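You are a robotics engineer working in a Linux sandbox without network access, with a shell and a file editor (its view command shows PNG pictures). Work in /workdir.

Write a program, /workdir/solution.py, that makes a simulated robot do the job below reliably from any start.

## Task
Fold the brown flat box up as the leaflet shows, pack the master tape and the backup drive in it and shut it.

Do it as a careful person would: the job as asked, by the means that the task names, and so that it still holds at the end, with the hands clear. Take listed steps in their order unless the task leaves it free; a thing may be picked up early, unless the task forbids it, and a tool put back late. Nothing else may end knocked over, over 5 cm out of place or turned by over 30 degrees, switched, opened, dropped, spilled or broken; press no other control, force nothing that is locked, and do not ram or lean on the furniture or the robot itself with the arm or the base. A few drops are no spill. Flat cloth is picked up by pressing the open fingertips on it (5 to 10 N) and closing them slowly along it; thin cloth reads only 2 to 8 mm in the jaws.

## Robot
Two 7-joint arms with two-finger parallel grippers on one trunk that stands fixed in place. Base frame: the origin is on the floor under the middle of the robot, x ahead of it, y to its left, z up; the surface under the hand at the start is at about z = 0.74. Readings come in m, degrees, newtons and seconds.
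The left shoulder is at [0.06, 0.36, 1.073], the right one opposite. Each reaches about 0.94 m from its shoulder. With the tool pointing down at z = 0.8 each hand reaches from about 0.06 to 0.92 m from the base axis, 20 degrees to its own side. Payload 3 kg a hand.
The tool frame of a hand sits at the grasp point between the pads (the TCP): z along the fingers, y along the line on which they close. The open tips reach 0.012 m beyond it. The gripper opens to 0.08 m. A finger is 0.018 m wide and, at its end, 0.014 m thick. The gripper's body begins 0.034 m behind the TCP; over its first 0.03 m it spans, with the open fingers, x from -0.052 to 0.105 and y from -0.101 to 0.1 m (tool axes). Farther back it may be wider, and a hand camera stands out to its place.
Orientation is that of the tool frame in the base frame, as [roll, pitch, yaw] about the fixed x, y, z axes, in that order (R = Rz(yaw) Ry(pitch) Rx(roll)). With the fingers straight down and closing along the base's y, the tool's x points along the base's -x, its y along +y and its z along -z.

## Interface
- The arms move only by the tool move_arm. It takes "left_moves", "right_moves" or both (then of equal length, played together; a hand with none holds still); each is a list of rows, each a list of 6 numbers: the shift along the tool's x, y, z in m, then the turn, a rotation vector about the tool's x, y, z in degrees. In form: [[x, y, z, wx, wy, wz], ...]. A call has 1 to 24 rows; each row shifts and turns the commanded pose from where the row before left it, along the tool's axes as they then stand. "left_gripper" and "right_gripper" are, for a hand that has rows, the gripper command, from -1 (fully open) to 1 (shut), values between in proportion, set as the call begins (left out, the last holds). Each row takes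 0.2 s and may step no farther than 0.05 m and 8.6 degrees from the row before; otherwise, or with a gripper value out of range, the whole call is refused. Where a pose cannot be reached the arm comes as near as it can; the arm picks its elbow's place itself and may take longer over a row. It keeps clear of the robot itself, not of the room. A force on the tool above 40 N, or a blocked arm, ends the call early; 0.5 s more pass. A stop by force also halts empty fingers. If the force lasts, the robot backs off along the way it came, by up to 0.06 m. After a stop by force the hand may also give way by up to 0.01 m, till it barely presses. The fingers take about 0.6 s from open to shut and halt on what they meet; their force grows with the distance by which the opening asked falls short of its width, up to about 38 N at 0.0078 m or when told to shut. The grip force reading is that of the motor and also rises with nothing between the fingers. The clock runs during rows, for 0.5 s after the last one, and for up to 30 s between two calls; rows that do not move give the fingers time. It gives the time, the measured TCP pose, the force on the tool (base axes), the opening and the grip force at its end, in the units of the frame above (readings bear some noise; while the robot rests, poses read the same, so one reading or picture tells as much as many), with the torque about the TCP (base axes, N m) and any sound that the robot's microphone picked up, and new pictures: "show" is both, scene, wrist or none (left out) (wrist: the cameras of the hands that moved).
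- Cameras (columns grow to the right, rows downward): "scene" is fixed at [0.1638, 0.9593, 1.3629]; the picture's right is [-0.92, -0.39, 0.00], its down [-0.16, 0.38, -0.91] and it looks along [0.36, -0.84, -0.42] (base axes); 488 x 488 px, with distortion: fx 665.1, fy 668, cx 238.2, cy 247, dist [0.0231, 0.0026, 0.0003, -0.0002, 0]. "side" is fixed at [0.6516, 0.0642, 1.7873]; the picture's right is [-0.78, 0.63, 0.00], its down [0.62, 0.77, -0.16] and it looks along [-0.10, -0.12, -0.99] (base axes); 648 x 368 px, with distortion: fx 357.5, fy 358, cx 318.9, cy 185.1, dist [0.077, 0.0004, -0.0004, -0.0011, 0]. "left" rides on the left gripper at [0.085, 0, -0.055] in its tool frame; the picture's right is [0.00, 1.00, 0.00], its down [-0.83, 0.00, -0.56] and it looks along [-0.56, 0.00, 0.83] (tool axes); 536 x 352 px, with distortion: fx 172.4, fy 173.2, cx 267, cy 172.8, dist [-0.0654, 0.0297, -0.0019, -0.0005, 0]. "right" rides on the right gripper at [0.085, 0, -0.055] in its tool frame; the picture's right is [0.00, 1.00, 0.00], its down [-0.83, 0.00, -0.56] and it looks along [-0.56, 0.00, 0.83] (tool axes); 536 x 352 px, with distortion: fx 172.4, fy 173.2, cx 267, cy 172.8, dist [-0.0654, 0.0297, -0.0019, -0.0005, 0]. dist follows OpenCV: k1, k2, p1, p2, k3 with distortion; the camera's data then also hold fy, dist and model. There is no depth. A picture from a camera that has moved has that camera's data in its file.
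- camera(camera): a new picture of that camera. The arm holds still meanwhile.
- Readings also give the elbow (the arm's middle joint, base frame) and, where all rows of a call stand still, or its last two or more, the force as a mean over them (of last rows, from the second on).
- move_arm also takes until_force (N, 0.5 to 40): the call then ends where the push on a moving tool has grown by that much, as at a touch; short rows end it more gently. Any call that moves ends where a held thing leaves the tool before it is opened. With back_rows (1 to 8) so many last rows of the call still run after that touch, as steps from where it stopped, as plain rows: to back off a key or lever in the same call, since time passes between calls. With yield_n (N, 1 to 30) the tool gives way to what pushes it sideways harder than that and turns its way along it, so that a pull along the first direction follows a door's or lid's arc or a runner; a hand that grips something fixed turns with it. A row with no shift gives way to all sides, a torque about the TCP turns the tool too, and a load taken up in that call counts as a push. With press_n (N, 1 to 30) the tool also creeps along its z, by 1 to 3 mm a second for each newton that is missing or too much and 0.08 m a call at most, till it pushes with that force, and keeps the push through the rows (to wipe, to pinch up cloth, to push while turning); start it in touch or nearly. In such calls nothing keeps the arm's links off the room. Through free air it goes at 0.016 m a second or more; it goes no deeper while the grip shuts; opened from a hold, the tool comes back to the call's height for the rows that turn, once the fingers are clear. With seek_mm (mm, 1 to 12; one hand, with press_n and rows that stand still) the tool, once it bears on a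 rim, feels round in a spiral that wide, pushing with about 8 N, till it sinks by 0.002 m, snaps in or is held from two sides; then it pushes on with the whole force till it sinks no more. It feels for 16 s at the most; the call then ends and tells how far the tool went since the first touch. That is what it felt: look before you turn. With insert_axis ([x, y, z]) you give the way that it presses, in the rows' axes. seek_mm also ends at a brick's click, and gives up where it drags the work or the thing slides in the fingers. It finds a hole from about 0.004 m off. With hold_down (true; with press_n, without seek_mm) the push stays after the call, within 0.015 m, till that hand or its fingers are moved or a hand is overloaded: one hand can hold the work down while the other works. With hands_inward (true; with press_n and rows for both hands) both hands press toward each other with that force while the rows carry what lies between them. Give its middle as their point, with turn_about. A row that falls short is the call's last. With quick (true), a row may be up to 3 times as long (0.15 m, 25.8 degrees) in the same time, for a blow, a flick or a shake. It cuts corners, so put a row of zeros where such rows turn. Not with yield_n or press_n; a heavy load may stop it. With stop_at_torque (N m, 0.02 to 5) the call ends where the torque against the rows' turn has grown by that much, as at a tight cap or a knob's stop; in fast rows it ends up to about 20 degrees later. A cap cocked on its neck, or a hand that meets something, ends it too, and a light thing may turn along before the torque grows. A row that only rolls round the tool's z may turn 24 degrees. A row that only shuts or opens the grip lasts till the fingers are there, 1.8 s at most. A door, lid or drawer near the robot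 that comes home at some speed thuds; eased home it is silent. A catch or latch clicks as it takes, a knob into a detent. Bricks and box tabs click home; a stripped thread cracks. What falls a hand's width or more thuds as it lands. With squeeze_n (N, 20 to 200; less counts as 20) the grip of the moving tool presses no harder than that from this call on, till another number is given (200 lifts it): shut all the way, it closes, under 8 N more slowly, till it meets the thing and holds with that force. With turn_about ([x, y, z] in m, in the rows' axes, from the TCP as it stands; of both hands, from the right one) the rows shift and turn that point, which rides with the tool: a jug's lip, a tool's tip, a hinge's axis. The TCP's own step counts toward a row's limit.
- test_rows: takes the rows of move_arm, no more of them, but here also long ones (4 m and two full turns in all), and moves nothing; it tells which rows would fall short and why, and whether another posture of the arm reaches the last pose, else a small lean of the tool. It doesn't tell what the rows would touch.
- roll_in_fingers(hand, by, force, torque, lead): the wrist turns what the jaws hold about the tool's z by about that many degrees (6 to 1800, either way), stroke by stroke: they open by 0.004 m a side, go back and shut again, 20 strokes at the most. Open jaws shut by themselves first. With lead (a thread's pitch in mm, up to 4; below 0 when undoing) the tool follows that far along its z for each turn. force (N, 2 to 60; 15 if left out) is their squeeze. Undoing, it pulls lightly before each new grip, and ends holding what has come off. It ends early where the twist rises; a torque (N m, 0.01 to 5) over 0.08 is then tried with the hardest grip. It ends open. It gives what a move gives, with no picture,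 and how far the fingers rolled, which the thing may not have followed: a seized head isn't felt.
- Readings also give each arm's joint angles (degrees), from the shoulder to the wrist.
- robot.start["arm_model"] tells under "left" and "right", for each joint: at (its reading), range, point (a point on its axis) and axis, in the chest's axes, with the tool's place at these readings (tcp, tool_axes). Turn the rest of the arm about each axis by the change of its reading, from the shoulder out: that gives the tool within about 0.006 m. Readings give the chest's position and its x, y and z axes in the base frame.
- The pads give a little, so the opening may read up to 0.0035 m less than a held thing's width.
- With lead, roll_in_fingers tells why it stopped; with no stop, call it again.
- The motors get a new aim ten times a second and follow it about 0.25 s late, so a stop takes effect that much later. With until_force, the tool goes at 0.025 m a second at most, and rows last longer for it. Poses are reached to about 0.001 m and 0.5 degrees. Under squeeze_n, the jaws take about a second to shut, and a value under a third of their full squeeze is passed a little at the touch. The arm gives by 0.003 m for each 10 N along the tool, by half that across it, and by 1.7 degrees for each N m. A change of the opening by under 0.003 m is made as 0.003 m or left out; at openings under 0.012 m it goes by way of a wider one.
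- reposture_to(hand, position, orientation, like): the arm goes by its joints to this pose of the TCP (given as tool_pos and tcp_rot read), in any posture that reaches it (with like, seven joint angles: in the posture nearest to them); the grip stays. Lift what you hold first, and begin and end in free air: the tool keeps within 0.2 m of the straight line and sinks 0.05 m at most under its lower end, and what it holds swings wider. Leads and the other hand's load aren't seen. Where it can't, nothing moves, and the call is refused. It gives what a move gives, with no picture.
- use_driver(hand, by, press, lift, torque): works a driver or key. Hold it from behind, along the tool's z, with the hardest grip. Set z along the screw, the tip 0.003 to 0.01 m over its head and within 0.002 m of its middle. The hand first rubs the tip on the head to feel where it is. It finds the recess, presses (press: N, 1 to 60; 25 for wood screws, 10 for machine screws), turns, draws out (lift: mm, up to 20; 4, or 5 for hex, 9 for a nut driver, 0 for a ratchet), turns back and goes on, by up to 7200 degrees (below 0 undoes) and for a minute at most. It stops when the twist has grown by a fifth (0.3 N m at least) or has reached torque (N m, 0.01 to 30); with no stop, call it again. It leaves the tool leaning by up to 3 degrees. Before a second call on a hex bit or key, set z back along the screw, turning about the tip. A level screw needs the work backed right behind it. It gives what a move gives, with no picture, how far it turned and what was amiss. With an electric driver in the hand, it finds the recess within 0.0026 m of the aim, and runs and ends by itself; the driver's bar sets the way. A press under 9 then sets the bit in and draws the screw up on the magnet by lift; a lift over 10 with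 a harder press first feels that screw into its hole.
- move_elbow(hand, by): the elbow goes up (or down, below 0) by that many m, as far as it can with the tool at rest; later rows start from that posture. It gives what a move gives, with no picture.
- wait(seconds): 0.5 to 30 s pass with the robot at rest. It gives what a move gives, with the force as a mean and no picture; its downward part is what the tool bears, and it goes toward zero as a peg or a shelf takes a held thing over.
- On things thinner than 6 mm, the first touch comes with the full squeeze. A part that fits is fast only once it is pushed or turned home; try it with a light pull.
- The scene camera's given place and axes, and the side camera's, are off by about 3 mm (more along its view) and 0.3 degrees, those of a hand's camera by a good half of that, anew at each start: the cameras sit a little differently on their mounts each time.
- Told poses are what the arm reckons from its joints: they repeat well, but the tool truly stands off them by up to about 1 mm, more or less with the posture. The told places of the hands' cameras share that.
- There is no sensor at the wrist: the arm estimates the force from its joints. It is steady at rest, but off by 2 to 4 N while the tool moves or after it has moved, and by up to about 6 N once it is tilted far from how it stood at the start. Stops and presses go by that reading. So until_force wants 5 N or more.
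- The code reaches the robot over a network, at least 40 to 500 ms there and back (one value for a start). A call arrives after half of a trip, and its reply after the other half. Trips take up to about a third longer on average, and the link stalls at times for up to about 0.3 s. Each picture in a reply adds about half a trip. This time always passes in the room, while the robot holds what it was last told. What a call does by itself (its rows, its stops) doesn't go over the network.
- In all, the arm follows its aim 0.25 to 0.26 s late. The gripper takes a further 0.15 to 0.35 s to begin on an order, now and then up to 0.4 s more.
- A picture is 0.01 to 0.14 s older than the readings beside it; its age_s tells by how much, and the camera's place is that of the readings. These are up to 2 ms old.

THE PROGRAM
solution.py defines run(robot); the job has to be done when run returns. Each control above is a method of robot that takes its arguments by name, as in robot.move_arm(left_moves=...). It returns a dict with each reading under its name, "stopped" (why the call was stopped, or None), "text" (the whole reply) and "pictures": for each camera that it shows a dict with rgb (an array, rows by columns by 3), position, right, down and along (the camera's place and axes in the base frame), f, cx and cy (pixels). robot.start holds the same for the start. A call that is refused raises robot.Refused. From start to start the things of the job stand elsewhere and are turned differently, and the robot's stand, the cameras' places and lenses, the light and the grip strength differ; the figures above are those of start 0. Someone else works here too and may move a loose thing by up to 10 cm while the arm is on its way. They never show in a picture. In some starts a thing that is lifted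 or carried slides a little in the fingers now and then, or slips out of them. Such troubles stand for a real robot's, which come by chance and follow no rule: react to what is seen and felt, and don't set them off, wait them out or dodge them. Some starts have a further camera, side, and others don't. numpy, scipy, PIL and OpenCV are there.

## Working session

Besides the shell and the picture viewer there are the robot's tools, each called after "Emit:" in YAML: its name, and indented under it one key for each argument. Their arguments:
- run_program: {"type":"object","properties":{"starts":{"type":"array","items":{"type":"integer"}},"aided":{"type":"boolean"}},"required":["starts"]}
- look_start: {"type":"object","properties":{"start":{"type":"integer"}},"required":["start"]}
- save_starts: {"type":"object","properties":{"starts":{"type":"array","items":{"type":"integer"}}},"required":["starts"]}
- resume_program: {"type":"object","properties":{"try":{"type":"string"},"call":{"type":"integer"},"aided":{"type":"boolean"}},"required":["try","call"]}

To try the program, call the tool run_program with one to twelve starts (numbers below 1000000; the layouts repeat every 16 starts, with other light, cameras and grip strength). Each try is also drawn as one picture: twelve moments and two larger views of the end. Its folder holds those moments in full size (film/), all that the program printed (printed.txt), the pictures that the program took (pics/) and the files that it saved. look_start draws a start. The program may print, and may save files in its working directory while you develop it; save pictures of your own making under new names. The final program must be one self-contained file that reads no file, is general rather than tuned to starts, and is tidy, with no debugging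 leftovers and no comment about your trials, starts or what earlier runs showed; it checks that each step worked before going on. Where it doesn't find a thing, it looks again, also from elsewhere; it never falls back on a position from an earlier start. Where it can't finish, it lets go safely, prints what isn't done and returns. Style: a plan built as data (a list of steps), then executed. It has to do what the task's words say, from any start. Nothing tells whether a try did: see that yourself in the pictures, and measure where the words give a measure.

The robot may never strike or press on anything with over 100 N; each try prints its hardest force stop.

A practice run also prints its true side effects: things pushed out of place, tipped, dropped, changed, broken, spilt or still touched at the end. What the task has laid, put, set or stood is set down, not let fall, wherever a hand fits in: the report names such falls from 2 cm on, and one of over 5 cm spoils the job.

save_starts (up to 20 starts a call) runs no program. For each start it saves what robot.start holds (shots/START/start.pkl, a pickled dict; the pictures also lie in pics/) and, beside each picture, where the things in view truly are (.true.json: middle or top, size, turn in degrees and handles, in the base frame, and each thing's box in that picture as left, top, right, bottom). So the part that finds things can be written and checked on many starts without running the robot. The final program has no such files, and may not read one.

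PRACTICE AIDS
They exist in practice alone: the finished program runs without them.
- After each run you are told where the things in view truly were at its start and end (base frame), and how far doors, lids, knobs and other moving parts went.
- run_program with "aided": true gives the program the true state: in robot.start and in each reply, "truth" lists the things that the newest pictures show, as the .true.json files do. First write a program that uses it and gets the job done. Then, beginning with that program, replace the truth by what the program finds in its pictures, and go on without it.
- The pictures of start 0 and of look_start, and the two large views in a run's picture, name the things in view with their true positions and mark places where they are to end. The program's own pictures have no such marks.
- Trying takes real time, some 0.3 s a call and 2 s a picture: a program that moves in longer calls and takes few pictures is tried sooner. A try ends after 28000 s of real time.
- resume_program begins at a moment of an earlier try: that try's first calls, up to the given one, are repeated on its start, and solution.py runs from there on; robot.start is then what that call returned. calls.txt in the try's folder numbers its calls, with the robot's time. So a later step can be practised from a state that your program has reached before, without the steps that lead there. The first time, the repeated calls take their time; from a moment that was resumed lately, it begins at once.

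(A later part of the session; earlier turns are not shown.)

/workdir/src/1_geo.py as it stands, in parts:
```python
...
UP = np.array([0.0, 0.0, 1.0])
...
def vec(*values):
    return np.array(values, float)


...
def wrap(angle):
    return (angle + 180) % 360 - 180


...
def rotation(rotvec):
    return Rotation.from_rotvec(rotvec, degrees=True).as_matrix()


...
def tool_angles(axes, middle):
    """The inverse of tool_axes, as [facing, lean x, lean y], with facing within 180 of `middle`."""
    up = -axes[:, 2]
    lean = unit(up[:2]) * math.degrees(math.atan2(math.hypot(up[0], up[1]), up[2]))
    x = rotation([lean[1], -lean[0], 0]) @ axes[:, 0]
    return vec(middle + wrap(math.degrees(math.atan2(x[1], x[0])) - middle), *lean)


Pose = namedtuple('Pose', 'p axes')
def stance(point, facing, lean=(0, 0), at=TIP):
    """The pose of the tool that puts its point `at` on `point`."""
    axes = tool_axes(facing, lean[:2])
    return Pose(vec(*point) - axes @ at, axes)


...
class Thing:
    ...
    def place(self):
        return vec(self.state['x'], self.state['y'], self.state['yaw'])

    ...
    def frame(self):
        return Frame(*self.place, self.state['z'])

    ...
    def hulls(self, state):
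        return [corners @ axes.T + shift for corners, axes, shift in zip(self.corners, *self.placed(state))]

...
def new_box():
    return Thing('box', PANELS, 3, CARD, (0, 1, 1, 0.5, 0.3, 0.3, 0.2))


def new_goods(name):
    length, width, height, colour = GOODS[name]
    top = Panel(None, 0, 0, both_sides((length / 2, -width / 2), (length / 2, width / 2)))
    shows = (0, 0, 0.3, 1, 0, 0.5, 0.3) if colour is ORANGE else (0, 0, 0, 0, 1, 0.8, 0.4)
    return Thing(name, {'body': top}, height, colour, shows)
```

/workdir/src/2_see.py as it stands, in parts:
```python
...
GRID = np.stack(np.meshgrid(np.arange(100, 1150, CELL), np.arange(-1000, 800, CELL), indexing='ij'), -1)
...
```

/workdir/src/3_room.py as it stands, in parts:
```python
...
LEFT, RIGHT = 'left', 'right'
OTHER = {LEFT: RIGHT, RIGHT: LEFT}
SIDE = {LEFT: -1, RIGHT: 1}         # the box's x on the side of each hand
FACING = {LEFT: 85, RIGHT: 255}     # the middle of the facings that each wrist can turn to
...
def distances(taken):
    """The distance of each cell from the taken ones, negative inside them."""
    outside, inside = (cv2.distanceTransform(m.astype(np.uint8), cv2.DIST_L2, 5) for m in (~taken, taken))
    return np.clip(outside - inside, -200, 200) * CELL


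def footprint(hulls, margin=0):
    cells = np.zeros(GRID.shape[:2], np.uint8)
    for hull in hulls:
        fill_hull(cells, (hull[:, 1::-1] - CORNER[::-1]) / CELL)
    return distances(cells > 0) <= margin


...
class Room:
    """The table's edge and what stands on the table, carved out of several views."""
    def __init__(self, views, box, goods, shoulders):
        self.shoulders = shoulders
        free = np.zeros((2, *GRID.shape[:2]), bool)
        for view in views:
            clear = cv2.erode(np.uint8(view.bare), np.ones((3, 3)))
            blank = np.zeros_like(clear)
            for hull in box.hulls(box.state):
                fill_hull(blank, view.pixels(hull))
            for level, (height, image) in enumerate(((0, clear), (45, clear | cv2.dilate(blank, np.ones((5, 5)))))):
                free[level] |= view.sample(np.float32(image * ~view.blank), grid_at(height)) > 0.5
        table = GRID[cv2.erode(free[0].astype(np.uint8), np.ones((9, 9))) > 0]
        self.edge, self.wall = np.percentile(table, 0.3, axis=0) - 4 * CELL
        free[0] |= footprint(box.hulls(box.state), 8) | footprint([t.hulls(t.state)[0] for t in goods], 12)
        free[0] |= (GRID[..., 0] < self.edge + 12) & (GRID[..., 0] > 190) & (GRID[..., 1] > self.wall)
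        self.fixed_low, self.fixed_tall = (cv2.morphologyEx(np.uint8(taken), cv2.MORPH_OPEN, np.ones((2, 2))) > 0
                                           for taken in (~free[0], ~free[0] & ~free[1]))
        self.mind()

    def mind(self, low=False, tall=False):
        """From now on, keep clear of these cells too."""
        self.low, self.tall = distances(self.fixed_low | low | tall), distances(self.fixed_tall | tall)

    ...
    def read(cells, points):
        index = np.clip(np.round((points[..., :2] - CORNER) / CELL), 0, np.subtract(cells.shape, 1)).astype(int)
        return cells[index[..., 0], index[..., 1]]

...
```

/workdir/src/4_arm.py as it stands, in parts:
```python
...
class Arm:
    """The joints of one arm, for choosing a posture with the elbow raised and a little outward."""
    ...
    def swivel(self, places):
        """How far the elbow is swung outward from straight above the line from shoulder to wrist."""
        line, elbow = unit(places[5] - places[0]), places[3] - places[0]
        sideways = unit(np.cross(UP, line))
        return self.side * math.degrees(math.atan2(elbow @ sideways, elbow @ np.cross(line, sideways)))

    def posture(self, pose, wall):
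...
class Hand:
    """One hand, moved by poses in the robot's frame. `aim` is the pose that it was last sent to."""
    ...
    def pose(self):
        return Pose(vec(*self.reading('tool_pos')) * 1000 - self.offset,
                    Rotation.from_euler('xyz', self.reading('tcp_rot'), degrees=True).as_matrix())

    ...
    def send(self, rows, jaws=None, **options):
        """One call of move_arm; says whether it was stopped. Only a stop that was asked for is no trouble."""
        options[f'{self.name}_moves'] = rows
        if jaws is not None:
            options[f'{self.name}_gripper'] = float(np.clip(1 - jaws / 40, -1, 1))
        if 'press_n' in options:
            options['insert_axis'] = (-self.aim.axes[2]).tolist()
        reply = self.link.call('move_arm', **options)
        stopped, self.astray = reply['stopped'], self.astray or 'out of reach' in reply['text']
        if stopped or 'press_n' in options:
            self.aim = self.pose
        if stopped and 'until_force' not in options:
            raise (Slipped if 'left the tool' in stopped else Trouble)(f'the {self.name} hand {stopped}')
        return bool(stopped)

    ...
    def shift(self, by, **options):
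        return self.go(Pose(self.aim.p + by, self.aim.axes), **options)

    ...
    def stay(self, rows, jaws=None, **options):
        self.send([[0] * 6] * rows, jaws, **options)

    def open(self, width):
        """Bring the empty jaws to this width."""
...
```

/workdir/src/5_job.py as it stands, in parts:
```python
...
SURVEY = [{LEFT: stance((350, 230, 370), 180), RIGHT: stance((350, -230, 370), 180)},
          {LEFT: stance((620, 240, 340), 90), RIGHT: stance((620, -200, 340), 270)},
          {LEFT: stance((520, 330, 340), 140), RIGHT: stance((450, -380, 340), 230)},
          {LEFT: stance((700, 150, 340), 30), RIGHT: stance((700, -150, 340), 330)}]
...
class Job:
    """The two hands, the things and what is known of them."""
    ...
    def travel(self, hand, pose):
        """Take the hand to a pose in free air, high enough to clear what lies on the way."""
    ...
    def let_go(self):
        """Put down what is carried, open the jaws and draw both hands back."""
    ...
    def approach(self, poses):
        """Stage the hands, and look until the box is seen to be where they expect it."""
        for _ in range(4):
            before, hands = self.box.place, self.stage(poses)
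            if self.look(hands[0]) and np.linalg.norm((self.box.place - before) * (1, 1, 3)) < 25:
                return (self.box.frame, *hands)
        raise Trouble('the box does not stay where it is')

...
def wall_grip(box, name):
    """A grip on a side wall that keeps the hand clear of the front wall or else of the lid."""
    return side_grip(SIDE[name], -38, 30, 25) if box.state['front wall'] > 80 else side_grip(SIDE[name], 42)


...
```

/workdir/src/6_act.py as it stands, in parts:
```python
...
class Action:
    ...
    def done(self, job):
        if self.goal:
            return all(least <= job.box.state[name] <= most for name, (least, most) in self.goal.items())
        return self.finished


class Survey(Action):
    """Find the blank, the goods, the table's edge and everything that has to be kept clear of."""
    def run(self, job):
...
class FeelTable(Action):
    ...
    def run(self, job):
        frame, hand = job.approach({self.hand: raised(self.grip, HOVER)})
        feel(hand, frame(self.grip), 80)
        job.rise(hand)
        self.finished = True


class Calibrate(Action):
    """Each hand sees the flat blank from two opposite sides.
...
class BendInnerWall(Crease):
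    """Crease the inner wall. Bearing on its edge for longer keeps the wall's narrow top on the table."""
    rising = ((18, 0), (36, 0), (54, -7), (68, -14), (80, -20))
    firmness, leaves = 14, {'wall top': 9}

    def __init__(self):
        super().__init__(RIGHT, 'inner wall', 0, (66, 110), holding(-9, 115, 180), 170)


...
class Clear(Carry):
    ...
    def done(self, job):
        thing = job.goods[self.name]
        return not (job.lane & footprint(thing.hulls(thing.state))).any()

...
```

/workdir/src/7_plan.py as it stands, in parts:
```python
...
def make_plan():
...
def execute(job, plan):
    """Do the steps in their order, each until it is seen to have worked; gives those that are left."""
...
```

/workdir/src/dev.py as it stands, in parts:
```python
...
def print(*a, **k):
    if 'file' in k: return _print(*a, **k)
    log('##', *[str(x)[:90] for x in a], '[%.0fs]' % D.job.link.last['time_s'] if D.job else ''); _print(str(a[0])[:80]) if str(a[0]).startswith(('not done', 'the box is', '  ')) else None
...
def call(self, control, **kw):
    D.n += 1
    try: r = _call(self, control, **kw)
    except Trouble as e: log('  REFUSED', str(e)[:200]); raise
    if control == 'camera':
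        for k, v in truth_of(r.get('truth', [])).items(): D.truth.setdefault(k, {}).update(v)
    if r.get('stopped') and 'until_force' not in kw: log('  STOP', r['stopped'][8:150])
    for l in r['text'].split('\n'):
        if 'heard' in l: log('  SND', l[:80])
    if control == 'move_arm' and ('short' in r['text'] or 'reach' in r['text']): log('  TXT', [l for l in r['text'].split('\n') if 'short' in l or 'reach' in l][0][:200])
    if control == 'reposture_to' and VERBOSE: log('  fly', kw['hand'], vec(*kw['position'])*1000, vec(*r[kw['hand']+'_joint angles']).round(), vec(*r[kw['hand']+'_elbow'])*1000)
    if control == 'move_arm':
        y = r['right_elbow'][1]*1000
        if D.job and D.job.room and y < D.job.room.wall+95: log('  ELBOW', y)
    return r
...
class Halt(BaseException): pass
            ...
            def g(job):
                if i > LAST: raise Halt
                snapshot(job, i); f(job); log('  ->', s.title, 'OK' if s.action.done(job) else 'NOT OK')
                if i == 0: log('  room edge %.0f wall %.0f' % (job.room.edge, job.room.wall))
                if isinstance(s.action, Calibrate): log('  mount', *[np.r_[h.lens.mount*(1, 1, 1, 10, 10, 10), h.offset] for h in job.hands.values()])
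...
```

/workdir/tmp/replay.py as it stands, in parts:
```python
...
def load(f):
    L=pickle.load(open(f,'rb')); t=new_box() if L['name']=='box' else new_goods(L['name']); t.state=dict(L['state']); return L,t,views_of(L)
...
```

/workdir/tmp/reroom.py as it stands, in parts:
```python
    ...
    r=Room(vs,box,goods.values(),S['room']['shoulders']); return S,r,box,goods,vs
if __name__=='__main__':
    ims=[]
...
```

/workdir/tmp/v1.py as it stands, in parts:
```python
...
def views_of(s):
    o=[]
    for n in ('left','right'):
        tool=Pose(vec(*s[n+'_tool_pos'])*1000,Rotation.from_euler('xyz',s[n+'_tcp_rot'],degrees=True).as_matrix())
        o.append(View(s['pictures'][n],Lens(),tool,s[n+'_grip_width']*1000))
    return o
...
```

View /workdir/tmp/a.png

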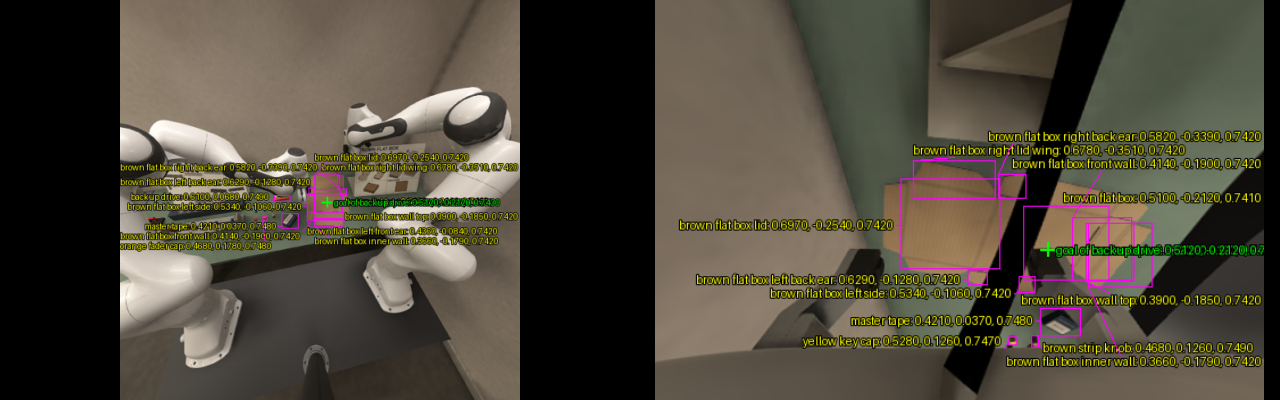

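```bash
cd /workdir; ls runs/*/snap_0010.pkl | sed 's/.*start//; s/\/.*//' | sort -n | uniq | tr '\n' ' '; echo; ls runs/*/look_0010_box.pkl | sed 's/.*start//; s/\/.*//' | sort -n | uniq | tr '\n' ' '; ls shots | tr '\n' ' '; python3 - <<'EOF'
import pickle,glob,numpy as np
for k in (0,3,9):
    S=pickle.load(open(f'/workdir/shots/{k}/start.pkl','rb')); print(k,S['chest position'],np.round(S['arm_model']['right']['point'],3).tolist()[:1],S['right_tool_pos'])
print(np.round(S['arm_model']['right']['point'],3),S['arm_model']['right']['range'],S['arm_model']['right']['at'])
print([t['name'] for t in __import__('json').load(open(glob.glob('/workdir/shots/3/pics/*scene.true.json')[0])) if 'brown flat' not in t['name']] if 0 else open(glob.glob('/workdir/shots/3/pics/*scene.true.json')[0]).read()[:300])
EOF
```

```text
0 1 2 3 4 5 6 7 8 9 10 11 12 13 
0 1 2 3 4 5 6 7 8 9 10 11 12 13 0 1 10 11 12 13 14 15 2 3 4 5 6 7 8 9 0 [-0.0001, 0.0, 1.0728] [[0.06, -0.36, 0.0]] [0.612, -0.1954, 1.0698]
3 [-0.0001, -0.0002, 1.0732] [[0.06, -0.36, 0.0]] [0.5079, -0.3389, 1.0223]
9 [0.0001, -0.0, 1.0731] [[0.06, -0.36, 0.0]] [0.5319, -0.2741, 1.0368]
[[ 0.06  -0.36   0.   ]
 [ 0.06  -0.36   0.   ]
 [ 0.009 -0.365  0.312]
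 [ 0.089 -0.35   0.325]
 [ 0.445 -0.289  0.171]
 [ 0.445 -0.289  0.171]
 [ 0.532 -0.274  0.064]] [[-164.0, 164.0], [-99.0, 99.0], [-164.0, 164.0], [6.0, 174.0], [-164.0, 164.0], [-33.0, 179.0], [-209.0, 119.0]] [5.37, -9.27, 4.82, 134.52, 0.96, 54.75, 9.55]
{"time_s": 0.0, "things": [{"name": "brown flat box", "centre": [0.509, -0.211, 0.741], "size": [0.173, 0.153, 0.003], "yaw": -103.0, "tilt": 0, "foot_top_z": [0.74, 0.743], "box": [236, 236, 271, 260]}, {"name": "master tape", "centre": [0.421, 0.037, 0.748], "size": [0.08, 0.056, 0.017], "yaw": -4
```

```bash
cd /workdir; mkdir -p rooms; for k in $(seq 0 13); do cp $(ls runs/*_start$k/snap_0010.pkl | tail -1) rooms/$k.pkl; done; cat > tmp/lib.py <<'EOF'
import glob,pickle,sys
exec(''.join(open(f).read() for f in sorted(glob.glob('/workdir/src/[1-9]_*.py'))))
np.set_printoptions(precision=0,suppress=True,linewidth=200)
un=lambda b: np.unpackbits(b)[:GRID[...,0].size].reshape(GRID.shape[:2])>0
EOF
cat > tmp/rooms.py <<'EOF'
exec(open('/workdir/tmp/lib.py').read())
ims=[]
for k in range(16):
    im=np.full((*GRID.shape[:2],3),255,np.uint8)
    try: S=pickle.load(open(f'/workdir/rooms/{k}.pkl','rb'))
    except: ims.append(im[::-1,::-1][30:250,40:430]); continue
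    R=S['room']; im[un(R['fixed_low'])]=(170,170,170); im[un(R['fixed_tall'])]=(90,90,90)
    b=new_box(); im[footprint(b.hulls(S['box']))]=(80,140,200)
    for n,s in S['goods'].items(): im[footprint(new_goods(n).hulls(s))]=(255,0,0) if n[0]=='m' else (0,100,255)
    im[GRID[...,1]==0]=(0,200,0); im[GRID[...,0]==500]=(0,200,0)
    im=np.ascontiguousarray(im[::-1,::-1][30:250,40:430]); cv2.putText(im,'%d e%d w%d'%(k,R['edge'],R['wall']),(5,210),0,.5,(0,0,255),1); ims.append(im)
cv2.imwrite('/workdir/tmp/a.png',np.vstack([np.hstack(ims[i:i+4]) for i in range(0,16,4)]))
EOF
python3 tmp/rooms.py
```

```text
(no output)
```

View /workdir/tmp/a.png

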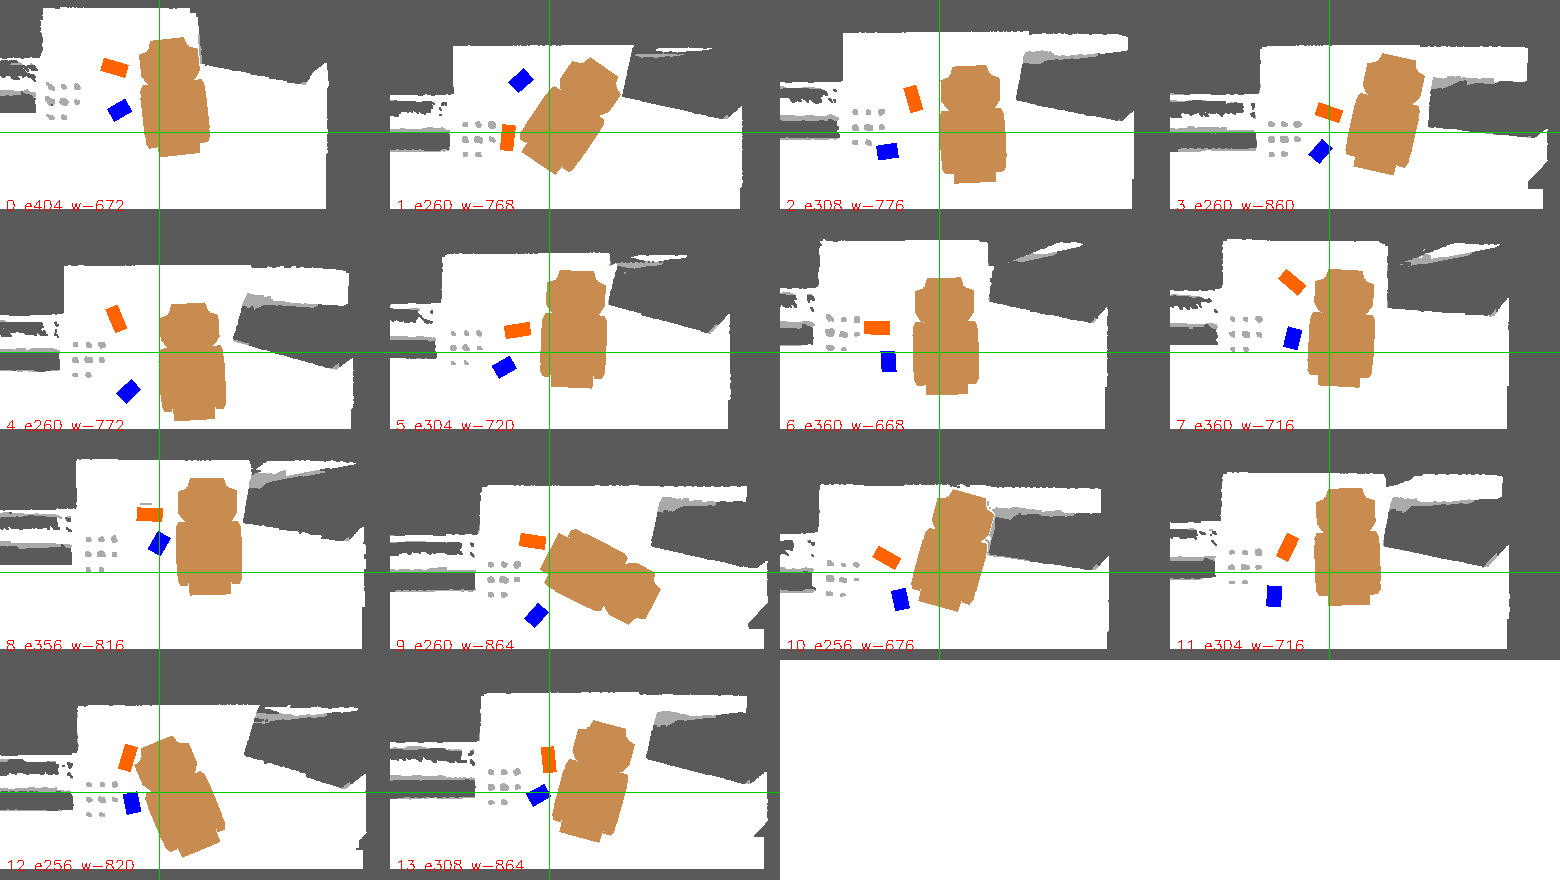

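```bash
cd /workdir; cat > tmp/dry.py <<'EOF'
# dry.py [-v] layouts...   (layout>=100: random variation of layout%100)
import os; os.environ['OMP_NUM_THREADS']=os.environ['OPENBLAS_NUM_THREADS']='1'
exec(open('/workdir/tmp/lib.py').read())
cv2.setNumThreads(1)
V='-v' in sys.argv
def fk(arm,q):
    A,s,P,X=np.eye(3),np.zeros(3),[],[]
    for T,p,a in zip(rotation(arm.axes*(q-arm.at)[:,None]),arm.points,arm.axes):
        P.append(A@p+s); X.append(A@a); A,s=A@T,s+A@(p-T@p)
    return Pose(A@arm.tool.p+s,A@arm.tool.axes),np.array(P),np.array(X)
def ik(arm,q,pose):
    lo,hi=arm.rng
    for _ in range(4):
        t,P,X=fk(arm,q); e=np.r_[pose.p-t.p,300*Rotation.from_matrix(pose.axes@t.axes.T).as_rotvec()]
        if np.linalg.norm(e)<.5: break
        J=np.r_[np.cross(X,t.p-P).T,300*X.T]; q=np.clip(q+np.degrees(J.T@np.linalg.solve(J@J.T+100*np.eye(6),e)),lo,hi)
    return q,np.linalg.norm(e)
def balls(arm,q):
    t,P,X=fk(arm,q); z=t.axes[:,2]; f=P[4]-384*X[4]*np.sign(X[4]@(P[4]-P[3]))
    seg=[(P[0],P[2],62,6),(P[3]-50*X[3],P[3]+50*X[3],62,3),(f,P[4],58,9),(P[5]-40*X[5],P[5]+40*X[5],55,3),(t.p-250*z,t.p-120*z,48,4),(t.p+t.axes@(0,-75,-62),t.p+t.axes@(0,75,-62),30,5)]
    return np.concatenate([np.c_[np.linspace(a,b,n),np.full(n,r)] for a,b,r,n in seg]+[[[*(t.p+t.axes@(92,0,-67)),20],[*(t.p+t.axes@(0,47,4)),10],[*(t.p+t.axes@(0,-47,4)),10]]])
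class Fake:
    class Refused(Exception): pass
    def __init__(s,start):
        s.start=start; s.arm={n:Arm(start,n) for n in SIDE}; s.q={n:vec(*start[n+'_joint angles']) for n in SIDE}; s.w={n:80 for n in SIDE}; s.worst={}; s.job=None; s.step='survey'; s.n=0
        for n,a in s.arm.items(): a.rng=vec(*start['arm_model'][n]['range']).T
        s.pose={n:fk(s.arm[n],s.q[n])[0] for n in SIDE}; s.B={n:balls(s.arm[n],s.q[n]) for n in SIDE}
    def note(s,k,v,n):
        if v<s.worst.get((s.step,k),(1e9,))[0]: s.worst[s.step,k]=(v,n[0],s.n,fk(s.arm[n],s.q[n])[0].p)
    def check(s,n):
        b=s.B[n]=balls(s.arm[n],s.q[n]); o=s.B[OTHER[n]]
        s.note('arm',(np.linalg.norm(b[:,None,:3]-o[:,:3],axis=2)-b[:,None,3]-o[:,3]).min(),n)
        s.note('wall',(b[:,1]-b[:,3]).min()-s.wall-10,n)
        m=(b[:,2]-b[:,3]<268)&(b[:,0]>230)
        s.note('tall',(Room.read(s.tall,b[m])-b[m,3]).min(initial=99),n)
        m=(b[:,2]-b[:,3]<22)&(b[:,0]>230)
        s.note('low',(Room.read(s.low,b[m])-b[m,3]).min(initial=99),n)
    def reply(s):
        s.n+=1; r=dict(stopped=None,text='heard click click')
        for n,p in s.pose.items(): r.update({n+'_tool_pos':(p.p+UP*740)/1000,n+'_tcp_rot':Rotation.from_matrix(p.axes).as_euler('xyz',degrees=True),n+'_grip_width':s.w[n]/1000,n+'_force':s.force})
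        return r
    force=np.zeros(3)
    def move_arm(s,**k):
        for i in range(max(len(k.get(n+'_moves',())) for n in SIDE)):
            for n in SIDE:
                if n+'_gripper' in k: s.w[n]=(1-k[n+'_gripper'])*40
                if n+'_moves' not in k: continue
                r=vec(*k[n+'_moves'][i]); p=s.pose[n]
                assert np.linalg.norm(r[:3])<=.05 and np.linalg.norm(r[3:])<=8.6 and i<24,'row too long'
                if not r.any(): continue
                s.pose[n]=Pose(p.p+p.axes@r[:3]*1000,p.axes@rotation(r[3:])); s.q[n],e=ik(s.arm[n],s.q[n],s.pose[n]); s.note('ik',10 if e<2 else -e,n); s.check(n)
        return s.reply()
    def reposture_to(s,hand,position,orientation,like):
        s.pose[hand]=Pose(vec(*position)*1000-UP*740,Rotation.from_euler('xyz',orientation,degrees=True).as_matrix()); q,e=ik(s.arm[hand],vec(*like),s.pose[hand]); s.note('ik',10 if e<2 else -e,hand)
        step=s.step; s.step+='~'
        for s.q[hand] in np.linspace(s.q[hand],q,10)[1:]: s.check(hand)
        s.step=step; s.check(hand); return s.reply()
def one(k):
    out=[]; g=globals(); g['print']=lambda *a: out.append('!'+str(a[0]).strip()) if str(a[0]).startswith('  ') else None
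    S=pickle.load(open(f'/workdir/rooms/{k%100}.pkl','rb')); R=Fake(pickle.load(open(f'/workdir/shots/{k%100}/start.pkl','rb'))); rm=S['room']; fl,ft=un(rm['fixed_low']),un(rm['fixed_tall'])
    if k>=100:
        rng=np.random.default_rng(k); S['box']['x']+=rng.uniform(-25,25); S['box']['y']+=rng.uniform(0,30); S['box']['yaw']+=rng.uniform(-12,12)
        for t in S['goods'].values(): t['yaw']=rng.uniform(0,360); t['y']+=rng.uniform(0,30); t['x']+=rng.uniform(-20,20)
    R.wall=rm['wall']; R.tall=distances(ft); R.low=distances(fl); job=R.job=Job(R); plan=make_plan(); cur=[None]
    def survey(self,job):
        for p in SURVEY[:2]:
            for n,q in p.items(): job.travel(job.hands[n],q)
        job.room=Room.__new__(Room); job.room.__dict__.update(rm); job.room.fixed_low,job.room.fixed_tall=fl,ft; job.room.mind(); job.box.state=S['box']; self.finished=True
        for n,t in S['goods'].items(): job.goods[n].state=t
    Survey.run=survey; Hand.view=lambda s: None; Hand.bear=lambda s,f: None; Hand.correct=lambda s,e: None; Hand.touch=lambda s,d=0: s.shift(-UP*8)
    def grasp(s,f):
        R.w[s.name]=cur[0].size.width if f==30 else 3; s.stay(1); return s.opening
    Hand.grasp=grasp
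    def believe(s,t,v,creases=None,*a,**k):
        for c in creases or {}:
            if c in cur[0].goal and not cur[0].done(job) and R.step!='slide': t.state[c]={'inner wall':78,'front wall':38,'flap':58}.get(c,95 if 'wing' in c else 84 if 'ear' in c else 89)
        return True
    Job.believe=believe
    def cal(self,job):
        for n in job.hands:
            for p in self.poses: job.approach({n:p})
        self.finished=True
    Calibrate.run=cal
    slide=Job.slide
    def sl(s,goal):
        st=R.step; R.step='slide'; a=s.box.place; slide(s,goal); R.step=st; out.append('%s>%d,%d,%d'%(cur[1:] and cur[1]+1,*s.box.place[:2],wrap(s.box.place[2])))
    Job.slide=sl
    for i,s in enumerate(plan):
        def f(job,i=i,s=s,run=s.action.run):
            cur[:]=s.action,i; R.step=str(i); R.force=job.box.frame.axes@s.action.out*15 if hasattr(s.action,'out') else np.zeros(3); run(job)
        s.action.run=f
    left=execute(job,plan); R.step='end'; job.let_go()
    lim=dict(arm=float(os.environ.get('A',5)),wall=15,tall=5,low=0,ik=0)
    bad=['%s:%s%d%s%s'%(st,kd,v[0],v[1],v[3] if V else '') for (st,kd),v in R.worst.items() if v[0]<lim[kd] and kd in os.environ.get('K',kd)]
    return '%d n%d %s%s\n     %s'%(k,R.n,' '.join(out),' LEFT '+left[0].title if left else '',' '.join(bad))
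if __name__=='__main__':
    from multiprocessing import Pool
    ks=[int(a) for a in sys.argv[1:] if a[0]!='-'] or sorted(int(f[:-4]) for f in os.listdir('/workdir/rooms'))
    with Pool(min(os.cpu_count(),len(ks)),maxtasksperchild=1) as P:
        for r in P.imap(one,ks): sys.stdout.write(r+'\n')
EOF
nproc; time python3 tmp/dry.py 0 3 7 2>&1 | tail -20
```

```text
2
0 n437 4>564,-31,-83 13>594,0,-90 16>424,-50,-70 20>534,-30,-55
     0~:wall14r 2~:wall-21r 3:tall2l slide:ik-253r slide~:wall7r 4~:wall-26r 5~:wall-25r 6~:wall-23r 7~:wall-23r 8~:wall-16r 9~:wall-31r 10~:wall-52r 11~:wall-48r 12~:wall-14r 13~:wall-14r 14~:wall-40r 15~:wall-40r 16~:wall-24r 17~:wall-37r 18~:wall-39r 19:ik-248r 19~:wall-14r 20~:wall-28r 21:tall-6l 22~:wall-4r
3 n524 6>509,-224,-94 6>469,-217,-94 6>430,-210,-94 9>520,-170,-84 10>540,-240,-54 12>490,-210,-89 13>530,-160,-89 16>420,-270,-54 19>480,-210,-79 22>500,-40,-54
     3:tall-1l slide:ik-136r slide~:arm1l slide~:tall-14l slide:tall-118r slide:low-2r 9:ik-10r 10:ik-23l 10:tall-42r 10~:tall-10l 11:ik-19l 11:tall-10r 12:ik-165r 13:ik-33r 15:ik-30r 15:arm-41l 17:tall-35r 18:tall-66r 19:ik-193r 20:ik-22l 21:tall-5l 22:tall-20l
7 n405 10>510,-50,-54
     10:ik-2l 10:tall3r 10~:wall-2r 11:ik-60l 11~:wall-1r 13:ik-223r 13:tall-7r 14:ik-4r 16~:wall2r 17~:wall-21r 18~:wall-31r
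real	1m17.731s
user	1m56.507s
sys	0m20.587s
```

```bash
cd /workdir; cat > tmp/k1.py <<'EOF'
import sys; sys.argv=sys.argv[:1]
exec(open('/workdir/tmp/dry.py').read().split("if __name__")[0])
st=pickle.load(open('/workdir/shots/0/start.pkl','rb'))
for n in SIDE:
    a=Arm(st,n); print(n,a.least,a.most)
    for p in ((400,0,20),(550,0,20),(750,0,20),(450,150*SIDE[n],20),(500,-250*SIDE[n],20)):
        o=[]
        for f in np.arange(-180,181,45)+FACING[n]:
            pose=stance(p,f if abs(f-FACING[n])<180 else f-np.sign(f-FACING[n])*20); q=a.posture(pose,-672); t,P,X=fk(a,q); e=np.linalg.norm(t.p-pose.p)+np.linalg.norm(t.axes-pose.axes)*100
            o.append('%d:%d%s'%(tool_angles(pose.axes,FACING[n])[0],q[6],'!' if e>3 else ''))
            if f==FACING[n]: m=q,P[3],a.swivel(P)
        print(p,' '.join(o),m[0],m[1],round(m[2]))
a=Arm(st,'right')
for p in ((340,-440,310),(480,-340,310),(400,-380,310),(400,-380,400),(450,-420,310),(350,-230,370),(450,-380,340)):
    q=a.posture(stance(p,270),-672); b=balls(a,q); print(p,q,fk(a,q)[1][3],round((b[:,1]-b[:,3]).min()))
EOF
python3 tmp/k1.py
```

```text
left [-156.    8. -156.   14. -156.  -25. -201.] [156.  91. 156. 166. 156. 171. 111.]
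(400, 0, 20) -75:-162 -50:-137 -5:-92 40:-47 85:-2 130:42 175:87 220:110 245:110 [-17.  51.  58. 130. -72.  44.  -2.] [341. 375. 499.] 42
(550, 0, 20) -75:-182 -50:-157 -5:-112 40:-67 85:-22 130:22 175:67 220:110 245:110 [-13.  57.  52. 108. -61.  49. -23.] [359. 362. 463.] 42
(750, 0, 20) -75:-200! -50:-186 -5:-141 40:-96 85:-51 130:-6 175:38 220:83 245:108 [  6.  76.  43.  53. -47.  65. -52.] [373. 270. 350.] 42
(450, -150, 20) -75:-169 -50:-144 -5:-99 40:-54 85:-9 130:35 175:80 220:110 245:110 [  8.  59.  50. 100. -58.  51. -10.] [347. 256. 449.] 42
(500, 250, 20) -75:-191 -50:-166 -5:-121 40:-76 85:-31 130:13 175:58 220:103 245:110 [-56.  49.  60. 137. -76.  42. -31.] [268. 539. 509.] 42
right [-156.    8. -156.   14. -156.  -25. -201.] [156.  91. 156. 166. 156. 171. 111.]
(400, 0, 20) 95:110 120:110 165:107 210:62 255:17 300:-27 345:-72 390:-117 415:-142 [-18.  51.  58. 130. -72.  44.  18.] [ 341. -375.  499.] 42
(550, 0, 20) 95:110 120:110 165:87 210:42 255:-2 300:-47 345:-92 390:-137 415:-162 [-13.  57.  52. 108. -61.  49.  -3.] [ 360. -362.  463.] 42
(750, 0, 20) 95:110 120:103 165:58 210:13 255:-31 300:-76 345:-121 390:-166 415:-191 [  6.  76.  43.  53. -47.  65. -32.] [ 374. -271.  351.] 42
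(450, 150, 20) 95:110 120:110 165:100 210:55 255:10 300:-34 345:-79 390:-124 415:-149 [  8.  59.  50. 100. -59.  51.  10.] [ 347. -256.  449.] 42
(500, -250, 20) 95:110 120:110 165:78 210:33 255:-11 300:-56 345:-101 390:-146 415:-171 [-56.  49.  60. 137. -76.  42. -11.] [ 269. -539.  509.] 42
(340, -440, 310) [-156.   59.  145.  160.  -31.   76.  -78.] [-136. -500.  553.] -606
(480, -340, 310) [-114.   40.  124.  140.  -35.   69.  -59.] [  53. -543.  603.] -645
(400, -380, 310) [-136.   50.  138.  153.  -33.   72.  -65.] [ -48. -542.  581.] -646
(400, -380, 400) [-135.   52.  145.  142.  -27.   85.  -66.] [ -51. -540.  582.] -643
(450, -420, 310) [-130.   44.  128.  145.  -36.   70.  -69.] [  -9. -542.  595.] -646
(350, -230, 370) [-122.   50.  153.  150.  -21.   78.  -46.] [ -13. -545.  592.] -643
(450, -380, 340) [-127.   45.  132.  142.  -33.   74.  -65.] [  -0. -543.  597.] -646
```

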